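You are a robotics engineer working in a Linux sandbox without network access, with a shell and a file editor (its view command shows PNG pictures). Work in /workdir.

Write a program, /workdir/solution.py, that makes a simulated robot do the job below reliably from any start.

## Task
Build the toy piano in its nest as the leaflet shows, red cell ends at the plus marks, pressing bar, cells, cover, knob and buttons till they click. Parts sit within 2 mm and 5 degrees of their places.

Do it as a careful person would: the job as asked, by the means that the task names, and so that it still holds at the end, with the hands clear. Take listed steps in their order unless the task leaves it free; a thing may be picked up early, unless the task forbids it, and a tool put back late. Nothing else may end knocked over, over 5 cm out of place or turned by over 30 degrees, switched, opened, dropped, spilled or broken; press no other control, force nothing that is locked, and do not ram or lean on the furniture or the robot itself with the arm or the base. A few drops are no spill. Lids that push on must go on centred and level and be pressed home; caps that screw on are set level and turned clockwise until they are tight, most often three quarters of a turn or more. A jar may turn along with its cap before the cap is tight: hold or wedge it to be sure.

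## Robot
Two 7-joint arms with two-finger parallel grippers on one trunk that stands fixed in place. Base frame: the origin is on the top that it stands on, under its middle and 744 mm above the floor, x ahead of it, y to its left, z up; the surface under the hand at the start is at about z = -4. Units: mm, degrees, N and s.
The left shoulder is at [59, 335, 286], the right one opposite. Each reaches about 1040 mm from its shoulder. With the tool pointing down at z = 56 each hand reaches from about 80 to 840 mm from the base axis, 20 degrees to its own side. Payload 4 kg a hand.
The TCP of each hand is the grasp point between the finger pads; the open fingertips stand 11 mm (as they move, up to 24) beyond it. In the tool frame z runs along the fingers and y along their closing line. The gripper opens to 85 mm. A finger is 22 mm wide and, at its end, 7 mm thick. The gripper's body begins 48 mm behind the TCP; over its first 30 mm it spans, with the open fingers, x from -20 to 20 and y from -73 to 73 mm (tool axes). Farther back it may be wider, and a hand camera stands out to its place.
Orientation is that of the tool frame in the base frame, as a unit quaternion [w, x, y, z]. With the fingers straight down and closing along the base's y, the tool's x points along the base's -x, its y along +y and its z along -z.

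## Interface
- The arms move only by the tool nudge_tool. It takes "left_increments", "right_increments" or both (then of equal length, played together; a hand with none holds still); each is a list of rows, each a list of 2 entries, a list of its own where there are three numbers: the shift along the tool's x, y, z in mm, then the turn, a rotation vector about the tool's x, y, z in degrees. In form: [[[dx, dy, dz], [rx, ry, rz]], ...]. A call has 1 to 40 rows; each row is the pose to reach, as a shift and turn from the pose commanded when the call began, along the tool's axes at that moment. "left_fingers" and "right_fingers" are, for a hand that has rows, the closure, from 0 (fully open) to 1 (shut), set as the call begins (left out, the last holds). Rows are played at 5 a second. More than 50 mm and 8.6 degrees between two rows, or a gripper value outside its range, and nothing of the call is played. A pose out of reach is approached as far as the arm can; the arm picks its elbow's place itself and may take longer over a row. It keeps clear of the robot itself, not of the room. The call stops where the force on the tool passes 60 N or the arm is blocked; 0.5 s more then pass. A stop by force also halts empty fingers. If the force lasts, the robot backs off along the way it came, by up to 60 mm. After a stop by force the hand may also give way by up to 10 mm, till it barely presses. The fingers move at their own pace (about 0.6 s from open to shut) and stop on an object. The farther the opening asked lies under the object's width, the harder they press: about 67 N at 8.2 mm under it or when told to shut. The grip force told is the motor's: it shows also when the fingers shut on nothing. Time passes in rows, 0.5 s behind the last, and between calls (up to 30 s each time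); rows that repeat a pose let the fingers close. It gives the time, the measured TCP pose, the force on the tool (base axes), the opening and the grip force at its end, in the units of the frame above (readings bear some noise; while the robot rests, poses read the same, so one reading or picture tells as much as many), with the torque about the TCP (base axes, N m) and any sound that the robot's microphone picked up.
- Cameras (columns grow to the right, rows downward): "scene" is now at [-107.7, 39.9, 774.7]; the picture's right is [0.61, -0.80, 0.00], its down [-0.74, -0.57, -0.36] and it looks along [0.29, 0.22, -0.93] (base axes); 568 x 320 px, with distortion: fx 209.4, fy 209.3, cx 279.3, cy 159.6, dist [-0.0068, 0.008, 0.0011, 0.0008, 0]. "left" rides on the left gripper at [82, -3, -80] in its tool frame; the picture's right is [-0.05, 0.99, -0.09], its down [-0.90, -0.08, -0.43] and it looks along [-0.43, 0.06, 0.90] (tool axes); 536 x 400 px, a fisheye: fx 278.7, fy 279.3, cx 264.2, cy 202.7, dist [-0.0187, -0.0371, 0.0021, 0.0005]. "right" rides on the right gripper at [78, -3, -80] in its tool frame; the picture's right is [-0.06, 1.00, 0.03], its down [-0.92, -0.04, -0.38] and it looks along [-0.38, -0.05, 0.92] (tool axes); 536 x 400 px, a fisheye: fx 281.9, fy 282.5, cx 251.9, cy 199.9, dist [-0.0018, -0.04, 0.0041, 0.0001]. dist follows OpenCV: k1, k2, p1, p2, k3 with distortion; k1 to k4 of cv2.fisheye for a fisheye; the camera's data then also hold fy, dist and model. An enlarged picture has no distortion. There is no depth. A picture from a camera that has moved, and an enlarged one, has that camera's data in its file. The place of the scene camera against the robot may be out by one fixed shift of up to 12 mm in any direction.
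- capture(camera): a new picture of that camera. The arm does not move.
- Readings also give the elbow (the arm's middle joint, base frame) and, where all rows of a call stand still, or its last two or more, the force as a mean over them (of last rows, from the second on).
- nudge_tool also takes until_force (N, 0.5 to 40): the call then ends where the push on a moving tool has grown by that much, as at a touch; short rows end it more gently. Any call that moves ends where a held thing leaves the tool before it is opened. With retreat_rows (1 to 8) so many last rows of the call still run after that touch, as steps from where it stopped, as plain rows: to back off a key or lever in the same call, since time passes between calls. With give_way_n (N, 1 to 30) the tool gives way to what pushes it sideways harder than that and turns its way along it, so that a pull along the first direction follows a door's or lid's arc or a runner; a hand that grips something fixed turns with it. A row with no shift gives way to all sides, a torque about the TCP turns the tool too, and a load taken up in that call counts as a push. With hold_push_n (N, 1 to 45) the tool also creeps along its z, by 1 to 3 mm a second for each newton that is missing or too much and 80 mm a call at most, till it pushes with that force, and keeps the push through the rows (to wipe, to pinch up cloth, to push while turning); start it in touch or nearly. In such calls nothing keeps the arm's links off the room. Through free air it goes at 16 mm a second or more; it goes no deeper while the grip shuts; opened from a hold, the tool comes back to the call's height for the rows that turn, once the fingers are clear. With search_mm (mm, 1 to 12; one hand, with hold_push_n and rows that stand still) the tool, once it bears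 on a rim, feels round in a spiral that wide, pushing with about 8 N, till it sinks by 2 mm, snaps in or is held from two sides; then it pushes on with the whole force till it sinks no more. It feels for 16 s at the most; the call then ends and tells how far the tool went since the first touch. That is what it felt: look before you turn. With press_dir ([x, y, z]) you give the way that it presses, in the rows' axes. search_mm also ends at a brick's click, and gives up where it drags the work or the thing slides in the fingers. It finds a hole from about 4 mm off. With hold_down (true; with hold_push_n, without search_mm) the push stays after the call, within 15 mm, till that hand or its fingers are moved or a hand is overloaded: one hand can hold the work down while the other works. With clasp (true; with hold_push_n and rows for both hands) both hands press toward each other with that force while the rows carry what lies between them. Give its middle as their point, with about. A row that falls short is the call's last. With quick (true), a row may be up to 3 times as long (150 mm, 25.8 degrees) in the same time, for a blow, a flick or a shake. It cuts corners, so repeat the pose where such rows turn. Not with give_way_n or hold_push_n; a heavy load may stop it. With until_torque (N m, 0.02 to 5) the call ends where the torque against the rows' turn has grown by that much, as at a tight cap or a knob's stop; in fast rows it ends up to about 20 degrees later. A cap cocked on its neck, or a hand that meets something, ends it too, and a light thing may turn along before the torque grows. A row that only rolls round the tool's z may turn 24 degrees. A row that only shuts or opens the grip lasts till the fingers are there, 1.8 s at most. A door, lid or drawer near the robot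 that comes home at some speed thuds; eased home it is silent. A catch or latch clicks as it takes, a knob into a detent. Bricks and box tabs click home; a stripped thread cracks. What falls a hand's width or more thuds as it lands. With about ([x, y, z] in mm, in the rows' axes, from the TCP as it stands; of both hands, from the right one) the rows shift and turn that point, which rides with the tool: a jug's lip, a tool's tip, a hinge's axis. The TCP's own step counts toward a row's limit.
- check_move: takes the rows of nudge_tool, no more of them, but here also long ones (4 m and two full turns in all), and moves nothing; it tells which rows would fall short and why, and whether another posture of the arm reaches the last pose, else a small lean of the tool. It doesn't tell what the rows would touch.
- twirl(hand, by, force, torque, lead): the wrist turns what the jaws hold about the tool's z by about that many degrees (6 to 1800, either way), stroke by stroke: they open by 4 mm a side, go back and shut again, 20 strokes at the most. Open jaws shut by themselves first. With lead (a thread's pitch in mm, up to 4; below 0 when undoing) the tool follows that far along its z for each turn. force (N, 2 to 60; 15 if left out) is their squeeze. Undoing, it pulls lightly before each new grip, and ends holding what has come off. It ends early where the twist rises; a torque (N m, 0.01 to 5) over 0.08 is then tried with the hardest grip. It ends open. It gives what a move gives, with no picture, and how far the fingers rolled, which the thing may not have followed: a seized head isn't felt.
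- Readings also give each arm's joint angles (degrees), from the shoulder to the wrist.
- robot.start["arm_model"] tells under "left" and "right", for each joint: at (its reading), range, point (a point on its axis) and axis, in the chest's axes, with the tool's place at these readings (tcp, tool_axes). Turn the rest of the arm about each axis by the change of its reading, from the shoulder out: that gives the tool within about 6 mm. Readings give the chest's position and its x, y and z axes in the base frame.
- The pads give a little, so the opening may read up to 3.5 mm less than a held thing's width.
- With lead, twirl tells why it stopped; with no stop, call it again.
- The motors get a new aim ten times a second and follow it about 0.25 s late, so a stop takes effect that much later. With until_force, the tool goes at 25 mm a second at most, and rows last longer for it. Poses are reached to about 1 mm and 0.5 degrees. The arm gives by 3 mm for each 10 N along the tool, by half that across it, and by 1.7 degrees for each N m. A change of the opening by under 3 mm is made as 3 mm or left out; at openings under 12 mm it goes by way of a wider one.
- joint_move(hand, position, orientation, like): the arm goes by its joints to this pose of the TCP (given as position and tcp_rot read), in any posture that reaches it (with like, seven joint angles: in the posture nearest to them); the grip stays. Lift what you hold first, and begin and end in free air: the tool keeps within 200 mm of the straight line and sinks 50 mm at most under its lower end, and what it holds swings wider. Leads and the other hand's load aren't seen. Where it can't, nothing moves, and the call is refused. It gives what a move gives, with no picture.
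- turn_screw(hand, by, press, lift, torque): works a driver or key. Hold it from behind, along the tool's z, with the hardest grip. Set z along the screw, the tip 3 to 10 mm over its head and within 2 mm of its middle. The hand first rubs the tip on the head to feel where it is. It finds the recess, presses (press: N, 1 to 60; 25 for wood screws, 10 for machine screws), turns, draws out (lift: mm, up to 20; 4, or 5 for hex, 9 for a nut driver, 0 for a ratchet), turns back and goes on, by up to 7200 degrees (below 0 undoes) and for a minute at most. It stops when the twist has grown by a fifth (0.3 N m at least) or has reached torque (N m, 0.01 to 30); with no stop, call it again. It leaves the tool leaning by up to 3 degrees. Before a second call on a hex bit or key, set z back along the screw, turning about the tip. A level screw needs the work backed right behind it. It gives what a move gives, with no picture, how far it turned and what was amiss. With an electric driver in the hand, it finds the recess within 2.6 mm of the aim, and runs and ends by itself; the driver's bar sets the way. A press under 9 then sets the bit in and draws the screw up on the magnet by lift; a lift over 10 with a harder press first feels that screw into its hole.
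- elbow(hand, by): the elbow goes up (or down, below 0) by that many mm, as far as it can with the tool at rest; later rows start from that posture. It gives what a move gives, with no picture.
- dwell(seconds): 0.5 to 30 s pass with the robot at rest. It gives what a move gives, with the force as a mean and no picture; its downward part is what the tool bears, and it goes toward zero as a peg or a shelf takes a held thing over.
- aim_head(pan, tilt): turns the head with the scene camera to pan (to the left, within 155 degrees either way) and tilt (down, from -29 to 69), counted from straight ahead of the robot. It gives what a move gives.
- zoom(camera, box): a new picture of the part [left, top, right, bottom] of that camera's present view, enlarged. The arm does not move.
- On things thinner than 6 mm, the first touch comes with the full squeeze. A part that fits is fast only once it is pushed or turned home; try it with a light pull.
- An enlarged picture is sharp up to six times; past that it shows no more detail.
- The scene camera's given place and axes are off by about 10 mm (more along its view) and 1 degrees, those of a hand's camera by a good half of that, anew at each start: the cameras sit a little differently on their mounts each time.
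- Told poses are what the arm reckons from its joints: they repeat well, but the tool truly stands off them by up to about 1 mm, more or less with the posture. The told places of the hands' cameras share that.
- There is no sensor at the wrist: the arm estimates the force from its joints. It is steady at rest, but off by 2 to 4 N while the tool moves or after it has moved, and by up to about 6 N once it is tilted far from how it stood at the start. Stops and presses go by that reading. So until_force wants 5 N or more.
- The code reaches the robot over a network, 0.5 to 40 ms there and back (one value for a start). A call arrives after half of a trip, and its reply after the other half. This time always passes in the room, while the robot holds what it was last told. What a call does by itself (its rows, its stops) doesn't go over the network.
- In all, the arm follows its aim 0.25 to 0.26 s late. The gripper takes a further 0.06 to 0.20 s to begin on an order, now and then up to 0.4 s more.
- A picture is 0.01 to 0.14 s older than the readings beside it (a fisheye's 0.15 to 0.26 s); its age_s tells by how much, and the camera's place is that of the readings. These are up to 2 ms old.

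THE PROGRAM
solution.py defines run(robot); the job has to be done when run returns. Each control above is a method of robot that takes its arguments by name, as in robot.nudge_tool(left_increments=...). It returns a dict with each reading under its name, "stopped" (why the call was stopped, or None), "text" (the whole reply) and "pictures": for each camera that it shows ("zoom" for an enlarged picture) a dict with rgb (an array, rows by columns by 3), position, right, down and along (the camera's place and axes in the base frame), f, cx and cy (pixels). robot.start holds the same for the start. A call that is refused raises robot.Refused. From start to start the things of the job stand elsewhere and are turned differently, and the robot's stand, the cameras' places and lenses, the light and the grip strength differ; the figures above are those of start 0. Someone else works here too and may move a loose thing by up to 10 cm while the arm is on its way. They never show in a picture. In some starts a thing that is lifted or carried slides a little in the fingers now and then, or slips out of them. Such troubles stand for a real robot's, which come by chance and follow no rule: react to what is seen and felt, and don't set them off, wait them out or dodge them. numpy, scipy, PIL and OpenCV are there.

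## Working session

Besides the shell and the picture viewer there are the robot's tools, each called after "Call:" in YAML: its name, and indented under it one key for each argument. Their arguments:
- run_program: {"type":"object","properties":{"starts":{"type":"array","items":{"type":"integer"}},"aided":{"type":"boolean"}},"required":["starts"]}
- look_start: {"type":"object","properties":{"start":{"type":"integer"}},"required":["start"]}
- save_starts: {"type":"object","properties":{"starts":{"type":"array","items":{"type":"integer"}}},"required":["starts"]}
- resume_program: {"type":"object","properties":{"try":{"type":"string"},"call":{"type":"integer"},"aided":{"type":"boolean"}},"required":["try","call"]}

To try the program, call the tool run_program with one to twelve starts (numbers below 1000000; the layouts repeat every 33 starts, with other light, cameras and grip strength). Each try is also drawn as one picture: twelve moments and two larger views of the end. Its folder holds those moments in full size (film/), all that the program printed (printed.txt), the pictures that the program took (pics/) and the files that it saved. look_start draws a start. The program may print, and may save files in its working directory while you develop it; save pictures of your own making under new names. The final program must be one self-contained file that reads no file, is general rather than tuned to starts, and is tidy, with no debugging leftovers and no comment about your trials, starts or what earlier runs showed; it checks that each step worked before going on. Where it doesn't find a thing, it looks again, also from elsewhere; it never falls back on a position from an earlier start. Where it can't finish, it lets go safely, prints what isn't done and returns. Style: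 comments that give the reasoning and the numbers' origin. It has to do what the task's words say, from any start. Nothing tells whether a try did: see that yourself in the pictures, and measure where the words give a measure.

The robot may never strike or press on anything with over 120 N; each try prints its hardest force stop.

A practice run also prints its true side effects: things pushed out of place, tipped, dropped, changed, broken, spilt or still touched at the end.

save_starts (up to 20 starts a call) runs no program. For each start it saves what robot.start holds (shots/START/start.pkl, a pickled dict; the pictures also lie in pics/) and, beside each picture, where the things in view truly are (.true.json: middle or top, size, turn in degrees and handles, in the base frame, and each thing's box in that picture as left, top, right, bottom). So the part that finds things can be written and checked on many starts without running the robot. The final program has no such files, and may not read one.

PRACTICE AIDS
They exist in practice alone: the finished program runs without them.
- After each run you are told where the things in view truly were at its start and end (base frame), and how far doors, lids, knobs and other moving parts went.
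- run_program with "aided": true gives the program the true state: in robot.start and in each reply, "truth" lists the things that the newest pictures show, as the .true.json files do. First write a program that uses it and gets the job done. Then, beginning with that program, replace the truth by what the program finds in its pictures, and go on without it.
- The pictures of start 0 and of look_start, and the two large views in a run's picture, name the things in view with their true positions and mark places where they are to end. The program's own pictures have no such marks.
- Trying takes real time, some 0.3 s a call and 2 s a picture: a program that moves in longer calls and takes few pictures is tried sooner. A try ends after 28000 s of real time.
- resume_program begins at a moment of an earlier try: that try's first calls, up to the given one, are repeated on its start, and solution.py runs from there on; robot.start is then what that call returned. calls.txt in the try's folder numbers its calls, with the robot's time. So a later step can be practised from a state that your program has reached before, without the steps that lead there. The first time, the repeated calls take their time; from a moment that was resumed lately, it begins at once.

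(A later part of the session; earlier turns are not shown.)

```bash
cd /workdir && wc -l src/*.py && cat build.sh dev/b.sh && ls runs | tail -20
```

```text
    81 src/a_geom.py
   191 src/b_shape.py
   224 src/c_models.py
   286 src/d_vision.py
    88 src/e_detect.py
   399 src/f_arm.py
   140 src/g_setup.py
   147 src/h_kit.py
   207 src/i_find.py
   164 src/j_plan.py
   155 src/k_search.py
   384 src/l_job.py
  2466 total
#!/bin/sh
# usage: build.sh [extra files]   (no extras = final program)
cd /workdir; cat src/*.py "$@" > solution.py; python -m py_compile solution.py && wc -l solution.py
#!/bin/sh
# b.sh 'python settings' [run ck]   dev build
cd /workdir; printf '\n%s\n' "$1" > /tmp/opts.py
[ -n "$2" ] && python -c "
import base64,zlib;print('CK=',base64.b64encode(zlib.compress(open('runs/$2/ck$3.pkl','rb').read())))" >> /tmp/opts.py
./build.sh /tmp/opts.py dev/hooks.py
017_start25
017_start27
017_start29
017_start3
017_start30
017_start31
017_start32
017_start33
018_start10
018_start13
018_start15
018_start25
018_start29
018_start30
018_start6
018_start9
019_start15
020_start15
021_start30
022_start30
```

```bash
cd /workdir && cat src/l_job.py
```

```text
# ---------------------------------------------------------------------------
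# The job.
# ---------------------------------------------------------------------------
class Job:
    def __init__(self, rig, arms):
        self.rig, self.arms = rig, arms
        base = base_from_head(self.rig)
        columns = [(*arm.shoulder[:2], 63) for arm in self.arms] + [(-45, 0, 63)]
        self.room = Room(-4, base.pose @ shift(0, 235, -FLOOR_HEIGHT), columns)
        for arm, other in zip(self.arms, self.arms[::-1]):
            arm.room, arm.other = self.room, other
        # The arm that has the base at the handier distance measures it; the other one then only its own camera.
        first = min(self.arms, key=lambda arm: abs(np.linalg.norm((base.pose[:3, 3] - arm.shoulder)[:2]) - 400))
        base, redness = calibrate(first, base, (40, 40, 12, 5, 0.06), 3)
        self.room.table = base.pose[2, 3] - FLOOR_HEIGHT
        self.room.leaflet = base.pose @ shift(0, 243, -FLOOR_HEIGHT)
        base, more = calibrate(first.other, base, (0.7, 0.7, 0.7, 0.1, 0.001), 2)
        sheet, hues = read_leaflet(self.arms, base)
        self.room.leaflet = flat(*sheet.pose[:2, 3], self.room.table, yaw_of(base.pose))
        self.parts = parts_list(hues, redness + more)
        self.piano = base       # the base with all that is built in so far
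        self.table = Table(self.arms, base, self.parts)

    def seat(self, part, piano=None):
        piano = piano or self.piano
        pose = piano.pose @ part.seat
        pose[:3, 3] = piano.world(part.seat[:3, 3])
        return Body(part.kind.laid, pose, piano.scale)

    # Looking and planning ------------------------------------------------
    def look_from(self, body, cost):
        """A picture of the body from the cheapest place, by cost(arm, pose, the direction toward the camera)."""
        size = body.size
        places = [(arm, T, unit((T @ arm.mount)[:3, 3] - body.middle)) for arm in self.arms
                  for T in arm.outlooks(body.middle, 185 + 0.35 * size, 4 + size / 17)]
        if not places:
            raise Setback("no camera can get over it")
        arm, T, _ = min(places, key=lambda place: cost(*place))
        arm.travel(T, WIDE)
        return arm, arm.look(around(body.middle, size / 2 + 35))

    def settle(self, part, guess, arm, view, found):
        """Takes the best of what was found for the part, or notes that it is not at the guessed place."""
        # Out of all attitudes, some will match half of the edges of nearly anything.
        found = [body for body in found if body.score > (0.57 if part.astray and not part.kind.long else 0.33)
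                 and self.table.loose(part, body) and self.table.could_be(part, body)]
        part.located = bool(found)
        if not found:
            self.table.refuted[part.looks].append(guess)
            self.table.look_about(arm, guess)
            raise Setback("it is not where it was thought to be")
        part.body = max(found, key=lambda body: body.score - apart(body, guess) / 300)
        self.table.note(view, part.body.middle, part.kind.size / 2)
        self.table.forget(part.body)

    def inspect(self, part, rough):
        """Looks at an upright part from above, with the hand that is likely to take it, turned about as it will be then."""
        kind = part.kind
        carry = best_carry(*(holds(self.arms, kind, body, TAKE_GAP, lambda T, opening: 0)
                             for body in (rough, self.seat(part))), part.failures)

        # A lamp's reflection can wash out a glossy top, so each look after a miss is from another side.
        misses = len(self.table.refuted[part.looks])
        sight = turn(X * 14 * min(misses, 1)) @ turn(Z * 137 * misses)

        def cost(arm, T, direction):
            likely = carry.manner and arm is carry.manner.arm
            return tilt_of(sight @ toward(direction)) + (gap(T, rough.pose @ carry.take)[1] / 12 if likely else arm.effort(T) / 4 + 20)

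        arm, view = self.look_from(rough, cost)
        found = spot(view, part, self.room.table, rough.scale, rough.middle, 30, [replace(rough, score=1.0)])
        self.settle(part, rough, arm, view, found)
        part.body = best_fit(kind, part.body, [view], freedom(kind, 3, 5, 8), widths=(2, 1.2, 0.6, 0.3, 0.2))
        return [view]

    def examine(self, part, rough):
        """Looks at a part that may lie anyhow, from above and from both sides."""
        across = rough.pose[:3, 0 if part.kind is KEY else 1] * (1, 1, 0)
        views = []
        for wanted in (unit(Z + 0.55 * unit(across)), unit(Z - 0.55 * unit(across)), Z):
            arm, view = self.look_from(rough, lambda arm, T, direction: np.linalg.norm(direction - wanted) + arm.effort(T) / 150)
            views.insert(0, view)
        self.settle(part, rough, arm, view, [fallen(views, part, rough, self.piano)])
        return views

    def plan(self, part, view):
        """The next carry, and the free spot where it ends if the seat is easier to get to from there."""
        kind, body = part.kind, part.body
        near = [self.piano] + part.bumps + self.table.neighbours(body)
        start = {}
        if tilt_of(body.pose) < 25:
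            # The edges beside a long part are mostly those of its rack, well below it.
            start = holds(self.arms, kind, body, TAKE_GAP, lambda T, opening: (
                12 * np.sqrt(crowding(raised(T, 1.5), opening, near))
                + min(1.5 * clutter(view, body, T, opening), 30 if kind.long else 100)))
        end = holds(self.arms, kind, self.seat(part).carried(shift(Z * kind.drop)), LEAVE_GAP,
                    lambda T, opening: 40 * np.sqrt(crowding(T, opening, [self.piano])))
        direct = best_carry(start, end, part.failures)
        options = [(direct.cost, direct, None)]
        least = [min((cost for cost, _ in ways.values()), default=np.inf) for ways in (start, end)]
        # Each detour makes the next one dearer, the more so for a long part, which mostly goes back to its rack.
        # The thin board is hard to get off the bare table, so it goes there only as a last resort.
        detour = DETOUR * (1 + part.detours * (3 if kind.long else 1))
        if direct.cost > sum(least) + detour and (kind is not BOARD or direct.cost > 400):
            for pose in itertools.islice(self.table.free_spots(part, np.eye(4)), 0, 200, 5):
                there = holds(self.arms, kind, replace(body, pose=pose), TAKE_GAP, lambda T, opening: 0)
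                first, second = best_carry(start, there, part.failures), best_carry(there, end, part.failures)
                options.append((first.cost + second.cost + detour, first, pose))
                if options[-1][0] < sum(least) + detour + 8:
                    break
        if part.astray:
            pinch = best_pinch(self.arms, part, near)
            options.append((pinch.cost + detour + least[1], pinch, None))
        cost, carry, pose = min(options, key=lambda option: option[0])
        if cost == np.inf:
            raise Setback("no hand can get at it")
        return carry, pose

    # Taking --------------------------------------------------------------
    def take(self, part, carry, views):
        arm, grip, kind, body = carry.manner.arm, carry.manner.grip, part.kind, part.body
        T, width = body.pose_at(grip.place[0]) @ carry.take, grip.width * body.scale
        arm.travel(raised(T, 45), width + TAKE_GAP)
        if arm.feel(raised(T, grip.depth + 16)) > 4:
            raise Setback("the hand met something above it")
        # This last picture, at a slant, gives the height, and shows whether the part is still there.
        views = views + [arm.look(body.world(body.shape.corners() * 1.1 + np.sign(body.shape.corners()) * 10))]
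        body = replace(body, pivot=inv(body.pose) @ shift(body.middle) @ toward(views[0].eye - body.middle))
        body = fit(body, views, (1, 1, 6, 0, 0, 0, 0), search=(0, 0, span(9, 0.5), 0, 0, 0, 0))
        body = best_fit(kind, centred(body), views, freedom(kind, 1, 1, 3), [self.piano])
        body = fit(body, views[-1:], freedom(kind, 0.7, 0.2, 0.3), [self.piano], widths=(0.8, 0.5, 0.3, 0.2))
        if body.score < (0.45 if part.astray else 0.6):
            raise Setback("it does not lie as it was seen")
        part.body = body
        if part.home is None:
            part.home = flat(*body.pose[:3, 3], yaw_of(body.pose))
        T = body.pose_at(grip.place[0]) @ carry.take
        if arm.feel(raised(T, grip.depth + 5)) > 3 or arm.feel(T, 3) > grip.slack:
            part.bumps.append(Body(fingertip_marks(arm.opening), arm.pose))
            raise Setback("the fingers met something beside it")
        if arm.pose[2, 3] > T[2, 3] + 0.7:
            # Pressed on what it lies on with some 10 N, the pads do not ride up over a thin part.
            arm.move(shift(Z * -2.5) @ arm.aim)
        try:
            arm.close_on(width, kind.squeeze)
        finally:
            if arm.opening > width + 3:
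                part.bumps.append(Body(fingertip_marks(arm.opening), raised(arm.pose, 5)))
        # The pads centre it and square it up; what else the hand was off by stays.
        off = inv(T) @ arm.pose
        off = shift(off[:3, 3] * (1, 0, 1)) @ turn(rotvec(off) * Y)
        arm.load, arm.droop = Body(kind.laid, inv(carry.leave @ off), body.scale), kind.droop

    def hand_over(self, kind, giver, T, pinch, grasp):
        """The other hand takes the part in the air, from its top side."""
        taker, width = giver.other, pinch.width * giver.load.scale
        giver.travel(T)
        U = giver.pose @ giver.load.pose @ grasp
        taker.parked = False
        taker.fly(U @ shift(Z * -90), width + MEET_GAP)
        try:
            if taker.feel(U) > 3:
                raise Setback("the hands do not get close enough to each other")
            taker.close_on(width, kind.squeeze)
            taker.load, taker.droop, giver.load = replace(giver.load, pose=inv(grasp)), 2 * kind.droop, None
        finally:
            free = giver if taker.load else taker
            free.grip(free.opening + MEET_GAP)
            free.move(free.aim @ shift(Z * -90), 12)

    # Setting down --------------------------------------------------------
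    def set_aside(self, part, arm, pose):
        T = pose @ inv(arm.load.pose)
        arm.travel(T)
        if arm.feel(shift(Z * 12) @ T) > 3:
            raise Setback("something is in the way on the free spot")
        arm.feel(shift(Z * -6) @ T, 2)
        part.body, part.bumps = replace(arm.load, pose=pose), []
        part.astray |= part.kind.long
        arm.release(TAKE_GAP)

    def put_down(self, part, arm):
        """Sets the held part on a free spot: upright if the grasp allows, else as it lay."""
        attitude = np.eye(4) if stands_up(inv(arm.load.pose)) else turn(rotvec(turn(Z * -yaw_of(part.body.pose)) @ part.body.pose))
        spots = list(itertools.islice(self.table.free_spots(part, attitude), 300))
        costs = [arm.strain(WIDE, pose @ inv(arm.load.pose), shift(Z * 90) @ pose @ inv(arm.load.pose))
                 + i / 10 + 200 * (part.kind is BOARD and i > 1) for i, pose in enumerate(spots)]
        if min(costs, default=np.inf) == np.inf:
            raise Setback("there is no free spot to set it down")
        self.set_aside(part, arm, spots[int(np.argmin(costs))])

    def measure(self, part, arm):
        """Finds the held part and the piano in the same pictures, so that the arm's own errors cancel; gives the seat."""
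        kind, expected = part.kind, arm.load.carried(arm.pose)
        views = arm.look_over(expected) + [arm.look(around(self.seat(part).middle, 75))]
        expected = replace(expected, pivot=inv(arm.load.pose) @ shift(Z * 20))
        doubt, widths = (2, 0.5, 1, 1, 3, 0 if kind.repeat == ROUND else 1, 0), (0.8, 0.5, 0.3, 0.2)
        load = best_fit(kind, expected, views, doubt, widths=widths, search=(span(4, 0.5), 0, span(2, 0.5), 0, span(3, 0.5), 0, 0))
        if load.score < 0.75:
            # It may have slid or swung in the plane of the pads.
            slid = best_fit(kind, shaken(load, views, (6, 0, 4, 0, 8, 0)), views, doubt, widths=widths)
            load = slid if slid.score > load.score + 0.05 else load
        if load.score < 0.4:
            raise Setback("it does not sit in the fingers as it was taken")
        arm.load = load.carried(inv(arm.pose))
        return self.seat(part, fit(self.piano, views, (0.7, 0.7, 0.5, 0.1, 0.1, 0.15, 0), [load], widths=widths))

    def lined_up(self, part, arm):
        """Whether the held part is right over its seat: it sinks just as well where it has slid off beside its pins."""
        seat = self.measure(part, arm)
        load = arm.load.carried(arm.pose)
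        return part.kind.misfit(load, seat.carried(shift(Z * (load.pose - seat.pose)[2, 3]))) < 3

    def insert(self, part, arm):
        """Lowers the held part onto its pins or into its rim by feel, presses it if it should click, and lets go."""
        kind, seat = part.kind, self.seat(part)

        def target(height):
            return shift(Z * height) @ seat.pose @ inv(arm.load.pose)

        def jammed():
            return arm.pose[2, 3] > target(max(kind.drop + 1.5, kind.entry - 3.5))[2, 3]

        arm.travel(target(kind.entry + 20))
        arm.move(target(kind.entry + 20), 12)
        seat = self.measure(part, arm)
        for attempt in range(3):
            arm.feel(target(kind.entry + 4))
            seat = self.measure(part, arm)
            arm.move(target(kind.entry + 2))
            arm.feel(target(kind.drop or -1.5), 2)
            if not jammed():
                break
            if attempt:
                arm.press(10, search_mm=3)
                if self.rig.clicked or not jammed() and self.lined_up(part, arm):
                    break
            arm.ease()
            arm.feel(shift(Z * (target(kind.entry + 4) - arm.aim)[2, 3]) @ arm.aim)
        else:
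            raise Setback("it jams above its seat")
        # Pushed harder than they squeeze, the pads would slide down the part.
        for force in (20, 45):
            if kind.clicks and not self.rig.clicked and arm.read("grip_force") > force - 6:
                with suppress(Setback):
                    arm.press(force)
        arm.release(LEAVE_GAP)

    def check_seat(self, part, arm, within):
        """Looks whether the part lies on its seat. One picture tells the height to about 2 mm."""
        arm.move(arm.aloft(arm.aim))
        arm.grip(70)
        seat = self.seat(part)
        views, widths = arm.look_over(seat), (0.8, 0.5, 0.3, 0.2)
        piano = fit(self.piano, views, (0.7, 0.7, 0.5, 0.1, 0.1, 0.15, 0), [seat], widths=widths)
        seat = self.seat(part, piano)
        part.body = fit(centred(seat), views, freedom(part.kind, 1, 1, 2), [piano],
                        search=(span(2, 0.5), span(2, 0.5), np.arange(-1, within, 0.5), 0, 0, 0, 0))
        if part.body.score < 0.6 or part.kind.misfit(part.body, seat) > within:
            part.astray = True
            raise Setback("it has come to lie off its seat")

    def press_home(self, part):
        """Presses on the middle of the part's top with shut fingertips, till it clicks.

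        Upright, their flat ends keep it level; tilted, they bear with one corner, and may cock it.
        """
        top = part.body.world((0, part.kind.grips[0].place[1], part.kind.shape.corners()[-1, 2]))
        ways = []
        for arm, heading, tilt in itertools.product(self.arms, range(0, 360, 15), (0, 3, 10, 20, 30, 40)):
            T = shift(top) @ hand_pose(heading, tilt) @ shift(min(2 * tilt, 10), 0, -fingertip(0))
            ways.append((arm.strain(0, T, shift(Z * 70) @ T) + 10 * tilt + arm.effort(T), arm, T))
        _, arm, T = min(ways, key=lambda way: way[0])
        arm.travel(T, 0)
        arm.feel(shift(Z * 8) @ T)
        arm.feel(shift(Z * -4) @ T, 2)
        for force in (30, 45):
            if not self.rig.clicked:
                arm.press(force)
        if not self.rig.clicked:
            # The stiffest catches take 42 N, and the force read may be 4 N off: 2 mm more give 7 N more.
            arm.move(shift(Z * -2) @ arm.aim, 0.5)
        arm.ease()
        arm.move(shift(Z * 25) @ arm.aim, 8)
        if not self.rig.clicked:
            if part.kind is BAR and part.astray:
                # It looks the same from below, but clicks only the right way up.
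                part.body = turned(part.body, DOWN)
            part.astray = True
            raise Setback("it does not click")

    # One part after the other --------------------------------------------
    def advance(self, part):
        """Takes the part once, and brings it to its seat or to a better place."""
        self.table.tune(part)
        rough = part.body
        if not part.located:
            rough, part.bumps = self.table.next_sighting(part), []
        views = (self.examine if part.astray else self.inspect)(part, rough)
        if not part.kind.clicks and part.kind.misfit(part.body, self.seat(part)) < 2.5:
            part.seated = True
            return
        carry, aside = self.plan(part, views[0])
        arm = carry.manner.arm
        part.failures.append(carry.manner)
        self.take(part, carry, views)
        part.detours += isinstance(carry.manner.grip, Pinch) or aside is not None
        if isinstance(carry.manner.grip, Pinch):
            if not stands_up(carry.leave) and (place := meeting(arm, part.kind)):
                self.hand_over(part.kind, arm, *place)
                arm = arm.other
            self.put_down(part, arm)
        elif aside is not None:
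            self.set_aside(part, arm, aside)
        else:
            self.insert(part, arm)
            if not part.kind.clicks:
                self.check_seat(part, arm, 3)
            elif not self.rig.clicked:
                self.check_seat(part, arm, 7)
                self.press_home(part)
            part.seated = True
        part.failures.pop()

    def let_go(self, part):
        """Leaves both hands empty and clear, whatever went wrong."""
        for arm in sorted(self.arms, key=lambda arm: arm.load is not None):
            if arm.load and arm.holding:
                with suppress(Setback):
                    arm.ease()
                    self.put_down(part, arm)
            if arm.load and arm.holding:
                with suppress(Setback):
                    arm.feel(shift(Z * (self.room.table - arm.aim[2, 3])) @ arm.aim, 10)
            if arm.load:
                last = arm.load.carried(arm.pose)
                part.body = Body(last.shape, flat(*last.pose[:2, 3], self.room.table + 20, yaw_of(last.pose)), last.scale)
                part.astray, part.bumps = True, []
            if arm.load or arm.aloft(arm.pose)[2, 3] > arm.pose[2, 3] + 10:
                arm.release(LEAVE_GAP)

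    def install(self, part):
        setbacks, self.rig.clicked = 0, False
        for _ in range(16):
            try:
                self.advance(part)
            except Setback as setback:
                print(f"{part.name}: {setback}")
                with suppress(Setback):
                    self.let_go(part)
                setbacks += 1
                part.astray |= setbacks > 4
                # Pulling at a part that has clicked home would lift the piano out of its nest.
                part.seated = part.kind.clicks and self.rig.clicked
            if part.seated:
                shape = self.piano.shape.joined(part.kind.laid, part.seat[:3, 3])
                self.piano = replace(self.piano, shape=shape)
                self.room.tallest = max(self.room.tallest, self.piano.world(shape.corners())[:, 2].max() - self.room.table)
                return
        raise Lost(f"the {part.name} could not be fitted")

    def build(self):
        while self.table.unseen.mean() > 0.1 and self.table.survey(1):
            pass
        try:
            for part in self.parts:
                self.install(part)
            print("The piano is built.")
        except Lost as loss:
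            print(f"Stopped, as {loss}. Not fitted: {', '.join(part.name for part in self.parts if not part.seated)}.")
        for arm in self.arms:
            with suppress(Setback):
                arm.park()


def run(robot):
    rig = Rig(robot)
    arms = [Arm(rig, side) for side in ("left", "right")]
    for _ in range(3):
        try:
            return Job(rig, arms).build()
        except Setback as setback:
            print(f"Setting up: {setback}")
    print("Nothing is built.")
```

```bash
cd /workdir && cat src/j_plan.py src/h_kit.py
```

```text
# ---------------------------------------------------------------------------
# Choosing the hand and the grasp.
# ---------------------------------------------------------------------------
TAKE_GAP, LEAVE_GAP = 8.0, 3.5      # how much wider than a part the fingers stand to take it and to let it go
MEET_GAP = 20.0                     # and to take it from the other hand
DETOUR = 45                         # the cost of setting a part down on the way and taking it anew


@cache
def grasp_pose(grip, scale, heading, tilt):
    """The TCP in the part's frame. The hand tilts about its closing line, so the pads stay flat on the part."""
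    x, up = (a.ravel() for a in np.meshgrid(span(11, 0.25), np.arange(0, 30, 0.25)))
    pad = np.column_stack([x, 0 * x, fingertip(grip.width * scale) - up])
    rounded = np.hypot(np.maximum(np.abs(x) - 8, 0), np.maximum(3 - up, 0)) <= 3
    pad = apply(hand_pose(heading, tilt), pad[rounded])
    lift = grip.tips * scale - pad[:, 2].min()
    touch = pad[pad[:, 2] + lift < grip.top * scale].mean(0)
    return shift(*(np.array(grip.place) * scale - touch[:2]), lift) @ hand_pose(heading, tilt)


def finger_points(opening):
    """Points all over the last 30 mm of both fingers: the pads, and the links behind them."""
    x, y, up = (a.ravel() for a in np.meshgrid(span(1, 0.25), span(1, 0.2), (0, 4, 7.5, 12.5, 18, 24, 30)))
    pads = np.column_stack([10 * x, np.copysign(opening / 2, y) + 6.6 * y, fingertip(opening) - up])
    links = pads * (0.8, 1, 1) + np.outer(y * np.interp(up, (7.5, 12.5), (4.7, 6.6)), Y)
    return np.vstack([pads, links[up > 7]])


def fingertip_marks(opening):
    """Two slabs just beyond the fingertips, to stand for whatever they have run into."""
    marks = Shape()
    for y in (-opening / 2 - 6.6, opening / 2):
        marks.box((-8, y, fingertip(opening) - 1), (8, y + 6.6, fingertip(opening) + 3), edges=False)
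    return marks


def crowding(T, opening, obstacles):
    """How many of the fingers' points lie in or under these bodies."""
    points = apply(T, finger_points(opening))
    return sum(body.shape.hides(body.local(points), body.local(T[:3, 3] + 1e4 * Z), 0.2).sum() for body in obstacles)


def clutter(view, body, T, opening):
    """The length of the edges (mm) that the view shows beside the body, where the fingertips would come down."""
    tip = fingertip(opening)
    prints = [apply(T, [(x, g * (opening / 2 + y), tip - z) for x in (-11.5, 11.5) for y in (-3, 7.5) for z in (0, 6)])
              for g in (-1, 1)]
    px = view.f / view.project(body.middle)[1]
    own = view.silhouette([body.world(corners) for corners in body.shape.solids()])
    own = cv2.dilate(own, np.ones((int(3 * px) | 1,) * 2))
    return np.count_nonzero(view.steps & (view.silhouette(prints) > own)) / px


@dataclass(frozen=True)
class Manner:
    """How a part sits in a hand."""
    arm: Arm
    grip: object        # a Grip or a Pinch
    heading: int
    tilt: int


def holds(arms, kind, body, spare, hindrance):
    """The ways to hold the body, as {manner: (cost, grasp)}, each at its best turn within the part's symmetry.

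    A cost of 10 is about as bad as a tilt of 20 degrees. hindrance(T, opening) gives the cost of what is in the way.
    """
    found = {}
    for grip, back, tilt in itertools.product(kind.grips, (0, 180), (0, 10, -10, 20, -20, 30, 40, 50)):
        if back and kind.repeat < 360:
            continue
        opening = grip.width * body.scale + spare
        for yaw in range(0, 360, kind.repeat):
            grasp = turn(Z * yaw) @ grasp_pose(grip, body.scale, grip.heading + back, tilt)
            T = body.pose @ grasp
            strains = {arm: arm.strain(opening, T, shift(Z * 70) @ T) for arm in arms}
            if min(strains.values()) < np.inf:
                # Tilted backward, the camera comes low and sees the part at a glancing angle.
                cost = grip.cost + max(tilt ** 2 / 40, -1.5 * tilt) + hindrance(T, opening)
                for arm, strain in strains.items():
                    manner = Manner(arm, grip, grip.heading + back, tilt)
                    if cost + strain < found.get(manner, [np.inf])[0]:
                        found[manner] = (cost + strain, grasp)
    return found


@dataclass
class Carry:
    """One hand takes a part with one grasp and sets it down with another that the part's symmetry makes alike."""
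    cost: float
    manner: Manner
    take: np.ndarray
    leave: np.ndarray


def best_carry(start, end, failures):
    """The cheapest manner that both sets of holds share; one that has failed costs more each time, and so does its arm."""
    carries = [Carry(start[manner][0] + end[manner][0] + sum(20 * (other == manner) + 8 * (other.arm is manner.arm) for other in failures),
                     manner, start[manner][1], end[manner][1]) for manner in start if manner in end]
    return min(carries, key=lambda carry: carry.cost, default=Carry(np.inf, None, None, None))


def pinch_poses(pinch, body, tilts):
    """Costs, sides, tilts and poses of the TCP for that pinch. Friction holds a part that sits 16 degrees askew."""
    frame = body.pose_at(pinch.place[0])
    line = frame[:3, :3] @ pinch.line
    heading, slope = np.degrees([np.arctan2(line[1], line[0]), np.arcsin(np.clip(line[2], -1, 1))])
    for side, tilt, askew in itertools.product((90, -90), tilts, (0, 8, 16)):
        lean = slope - np.copysign(askew, slope)
        # Leaning farther, the knuckles would come down to the height of the base's pins.
        if askew <= abs(slope) and abs(lean) < 36:
            yield (lean ** 2 / 30 + tilt ** 2 / 60 + 1.3 * askew + abs(pinch.place[0]) / 2, side, tilt,
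                   shift(apply(frame, np.array(pinch.place) * body.scale)) @ turn(unit(np.cross(line, Z)) * lean)
                   @ hand_pose(heading + side, tilt) @ shift(Z * (pinch.reach - fingertip(pinch.width))))


def stands_up(grasp):
    """Whether the hand can set the part upright on the table with this grasp."""
    return grasp[2, 2] < -0.6 and abs(grasp[2, 1]) < 0.45


def best_pinch(arms, part, obstacles):
    """How to pick up a part that lies anyhow."""
    carries = [Carry(np.inf, None, None, None)]
    for pinch in part.kind.pinches:
        width = pinch.width * part.body.scale
        for cost, side, tilt, T in pinch_poses(pinch, part.body, (0, 20, 45)):
            grasp = inv(part.body.pose_at(pinch.place[0])) @ T
            # The fingers need room both open and shut, but may stop a little short.
            cost += (12 * np.sqrt(sum(crowding(raised(T, 2), width + spare, obstacles) for spare in (0, TAKE_GAP)))
                     + DETOUR * (not stands_up(grasp)))
            for arm in arms:
                manner = Manner(arm, pinch, side, tilt)
                failed = sum(other.grip == pinch for other in part.failures) + part.failures.count(manner)
                carries.append(Carry(cost + arm.strain(width + TAKE_GAP, T, raised(T, 70)) + 15 * failed,
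                                     manner, grasp, grasp))
    return min(carries, key=lambda carry: carry.cost)


def meeting(giver, kind):
    """Where the hands can meet in the air so that the other one takes the load from its top side.

    Gives the giver's pose, the taker's pinch and its grasp, or None.
    """
    taker, load = giver.other, giver.load
    own, grasps = giver.balls(np.eye(4)), []
    for pinch in kind.pinches:
        for cost, _, _, grasp in pinch_poses(pinch, Body(kind.laid, np.eye(4), load.scale), (0, 20)):
            balls = taker.balls(load.pose @ grasp, pinch.width + MEET_GAP)
            room = np.min(np.linalg.norm(own[:, None, :3] - balls[:, :3], axis=2) - own[:, 3:] - balls[:, 3])
            if room > 5:
                grasps.append((cost + 3 * max(0, 15 - room) + gap(load.pose @ grasp, np.eye(4))[0] / 2, pinch, grasp))
    options = [(np.inf, None)]
    for (cost, pinch, grasp), x, lean, spin in itertools.product(
            sorted(grasps, key=lambda option: option[0])[:6], (320, 400, 480), (45, 70, 90), range(0, 360, 30)):
        T = shift(x, 0, giver.room.table + 200) @ turn(X * -giver.sign * lean) @ hand_pose(spin, 0)
        U = T @ load.pose @ grasp
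        # Each hand comes from its own side. The limp strip must not stand on end.
        if U[1, 2] * giver.sign > 0.4 and U[2, 2] < 0.3:
            cost += sum(arm.strain(WIDE, V, V @ shift(Z * -90)) for arm, V in ((giver, T), (taker, U)))
            options.append((cost + 100 * kind.long * abs((T @ load.pose)[2, 0]), (T, pinch, grasp)))
    return min(options, key=lambda option: option[0])[1]


# ---------------------------------------------------------------------------
# The parts: how each kind is held, and where each one belongs.
# ---------------------------------------------------------------------------
HUES = dict(red=3, orange=26, yellow=50, green=129, teal=179, blue=224, purple=268, pink=332)
ROUND = 15      # a round part counts as looking the same after every turn of so many degrees


@dataclass(frozen=True)
class Grip:
    """Where the pads take an upright part. Lengths are in the part's own frame, at scale 1."""
    width: float            # between the pads
    tips: float             # the height down to which the fingertips reach
    top: float              # the part's height there
    place: tuple = (0, 0)
    heading: int = 0        # the way that the held faces run
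    cost: float = 0.0
    slack: float = 1.6      # how far short of that the fingertips may stop

    @property
    def depth(self):
        return self.top - self.tips

    def shifted(self, *offsets):
        """This grip, and the same at these offsets along x, for where something is in the way."""
        return [replace(self, place=(x, self.place[1]), cost=20 * (abs(x) > abs(offsets[0]))) for x in offsets]


@dataclass(frozen=True)
class Pinch:
    """Where the pads may take a part that lies anyhow, from any side that is square to their closing line."""
    place: tuple
    line: tuple
    width: float
    reach: float            # how far beyond that place the fingertips go
    depth: float = 10.0
    slack: float = 3.0


@dataclass(eq=False)
class Kind:
    name: str
    shape: Shape
    repeat: int             # the turn after which it looks the same
    grips: list
    pinches: list
    entry: float            # how far above its seat it meets the pins or rims that guide it
    rest: float = 3.0       # about how high above the table its origin waits
    squeeze: float = 9.0    # how far under its width the fingers are told to close
    drop: float = 0.0       # how far above its seat it is let go, where the fingers have no room lower down
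    droop: float = 0.0      # how far its ends hang down in the hand, as they swing
    clicks: bool = False

    @property
    def size(self):
        return self.shape.size

    @property
    def long(self):
        return self.repeat == 180

    @property
    def laid(self):
        """Its shape on a flat surface; the strip's own is that in which it sags between the rails of its rack."""
        return strip_shape() if self is STRIP else self.shape

    def misfit(self, body, seat):
        """How far the body is off that seat, in mm or degrees, leaving out turns that do not show."""
        off, half = inv(seat.pose) @ body.pose, self.repeat / 2
        spin = 0 if self.repeat == ROUND else abs((yaw_of(off) + half) % self.repeat - half)
        return max(np.linalg.norm(off[:3, 3]), tilt_of(off) - 1, spin - 1)


def along(*sections):
    """Pinches every 14 mm along a long part, from (height of the middle, line, width, reach)."""
    return [Pinch((x, 0, z), tuple(line), width, reach) for x in span(42, 14) for z, line, width, reach in sections]


def all_round(diameter, height, reach):
    return ([Pinch((0, 0, height / 2), tuple(turn(Z * yaw)[:3, 0]), diameter, reach) for yaw in range(0, 180, ROUND)]
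            + [Pinch((0, 0, height / 2), tuple(Z), height, 0)])


# The board and the rubber strip are held by their edges, so gently, and deep, since the pads ride up
# over less than 2 mm; the board between two of the base's fins. A key's body has neighbours 2 mm
# away, but the stems are 20 mm apart. The plain bar is held off its middle, so that the camera sees
# one of its ends. The rings around the speaker and the buttons are 6 mm high.
BOARD = Kind("contact board", board_shape(), 180, Grip(22, -2.3, 1.6).shifted(14, -14, 42, -42),
             along((0.8, Y, 22, 3), (0.8, Z, 1.6, -3)), 10.6, rest=13.6, squeeze=3.5, drop=7.5)
STRIP = Kind("dome strip", strip_shape(8), 180, [Grip(16, -2.3, 2.8, slack=3.5)],
             along((1.4, Y, 16, 3), (4.4, Z, 8.8, 2)), 9, rest=7, squeeze=3.5, drop=3.5, droop=45)
KEY = Kind("key", key_shape(), 360, [Grip(8.1, 5, 13.75, (0, -22), 90), Grip(25.8, 4, 14, (0, -72), 90, 30)],
           [Pinch((0, y, 7), tuple(line), width, reach) for y, line, width, reach in (
               (-22, X, 8.1, 2), (-22, Z, 13.75, 3), (-55, X, 25.8, 2), (-55, Z, 14, -3), (-75, X, 25.8, 2))], 14, rest=2)
BAR = Kind("key bar", bar_shape(), 180, Grip(14, 1.5, 8).shifted(28, 56),
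           along((4, Y, 14, 3), (4, Z, 8, 1)), 7.5, rest=13.6, clicks=True)
SPEAKER = Kind("speaker", speaker_shape(), ROUND, [Grip(39.6, 6, 12)], all_round(39.6, 12, 0), 6, squeeze=5, drop=3)
CELL = Kind("cell", cell_shape(), 360, Grip(14.3, -3.5, 3.5).shifted(0, 20, -20) + [Grip(50.4, -3.5, 3.5, (0, 0), 90, 20)],
            [Pinch((x, 0, 0), tuple(turn(X * roll)[:3, 1]), 14.3, 3.5) for x in span(20, 10) for roll in (0, 25, -25)]
            + [Pinch((0, 0, 0), tuple(X), 50.4, 3)], 12.3, rest=12, clicks=True)
COVER = Kind("cover", cover_shape(), 360, Grip(8.6, 7.5, 24, (0, 9.3)).shifted(0, 25, -25),
             [Pinch((0, 9.3, 14), tuple(Y), 8.6, 5)], 8, rest=22.7, clicks=True)
BUTTON = Kind("button", cap_shape(8.95, 12.85, 6.8, 15.7), ROUND, [Grip(17.9, 7, 12.85)],
              all_round(17.9, 14, -0.5), 6, rest=4, clicks=True)
KNOB = Kind("knob", cap_shape(12.45, 13.4, 11.1, 15.2), ROUND, [Grip(24.9, 5, 13.4)],
            all_round(24.9, 14, 0), 9, rest=4, clicks=True)


@dataclass(eq=False)
class Part:
    name: str
    kind: Kind
    seat: np.ndarray        # its pose on the base
    colour: str = None
    hue: float = None       # the middle of the hues in which it is sought
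    body: Body = None       # where it was last known to be
    home: np.ndarray = None     # where it was first found
    located: bool = False   # whether it should still be there
    astray: bool = False    # whether it has fallen, and may lie on any face
    seated: bool = False
    detours: int = 0        # how often it has been set down on the way
    failures: list = field(default_factory=list)    # the manners of holding it that did not work out
    bumps: list = field(default_factory=list)       # where the fingers met something beside it

    @property
    def looks(self):
        """The same for parts that can stand in for each other."""
        return self.kind.name, self.colour


def parts_list(hues, redness):
    """The parts in the leaflet's order, with the colours read from it and the cells turned to the plus marks."""
    def coloured(kind, seats, seen, names):
        _, order = linear_sum_assignment(wrap(np.subtract.outer(seen, [HUES[name] for name in names])) ** 2)
        return [Part(f"{names[i]} {kind.name}", kind, seat, names[i], HUES[names[i]]) for i, seat in zip(order, seats)]

    names = list(HUES)
    return [Part(BOARD.name, BOARD, shift(0, -72, 2.05)),
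            Part(STRIP.name, STRIP, shift(0, -72, 3.65)),
            *coloured(KEY, [shift(x, 0, 12.8) for x in KEY_X], hues[:8], names),
            Part(BAR.name, BAR, shift(0, 0, 25.6)),
            Part(SPEAKER.name, SPEAKER, shift(-96, 39, 0)),
            *[Part(f"cell {i + 1}", CELL, flat(x, 41, 10.9, 0 if redness[i] > 0 else 180)) for i, x in enumerate(CELL_X)],
            Part(COVER.name, COVER, shift(0, 19, 38.7)),
            *coloured(KNOB, [shift(94, 27, 38.7)], hues[11:], names),
            *coloured(BUTTON, [shift(x, -14, 38.7) for x in SOCKET_X], hues[8:11], names)]
```

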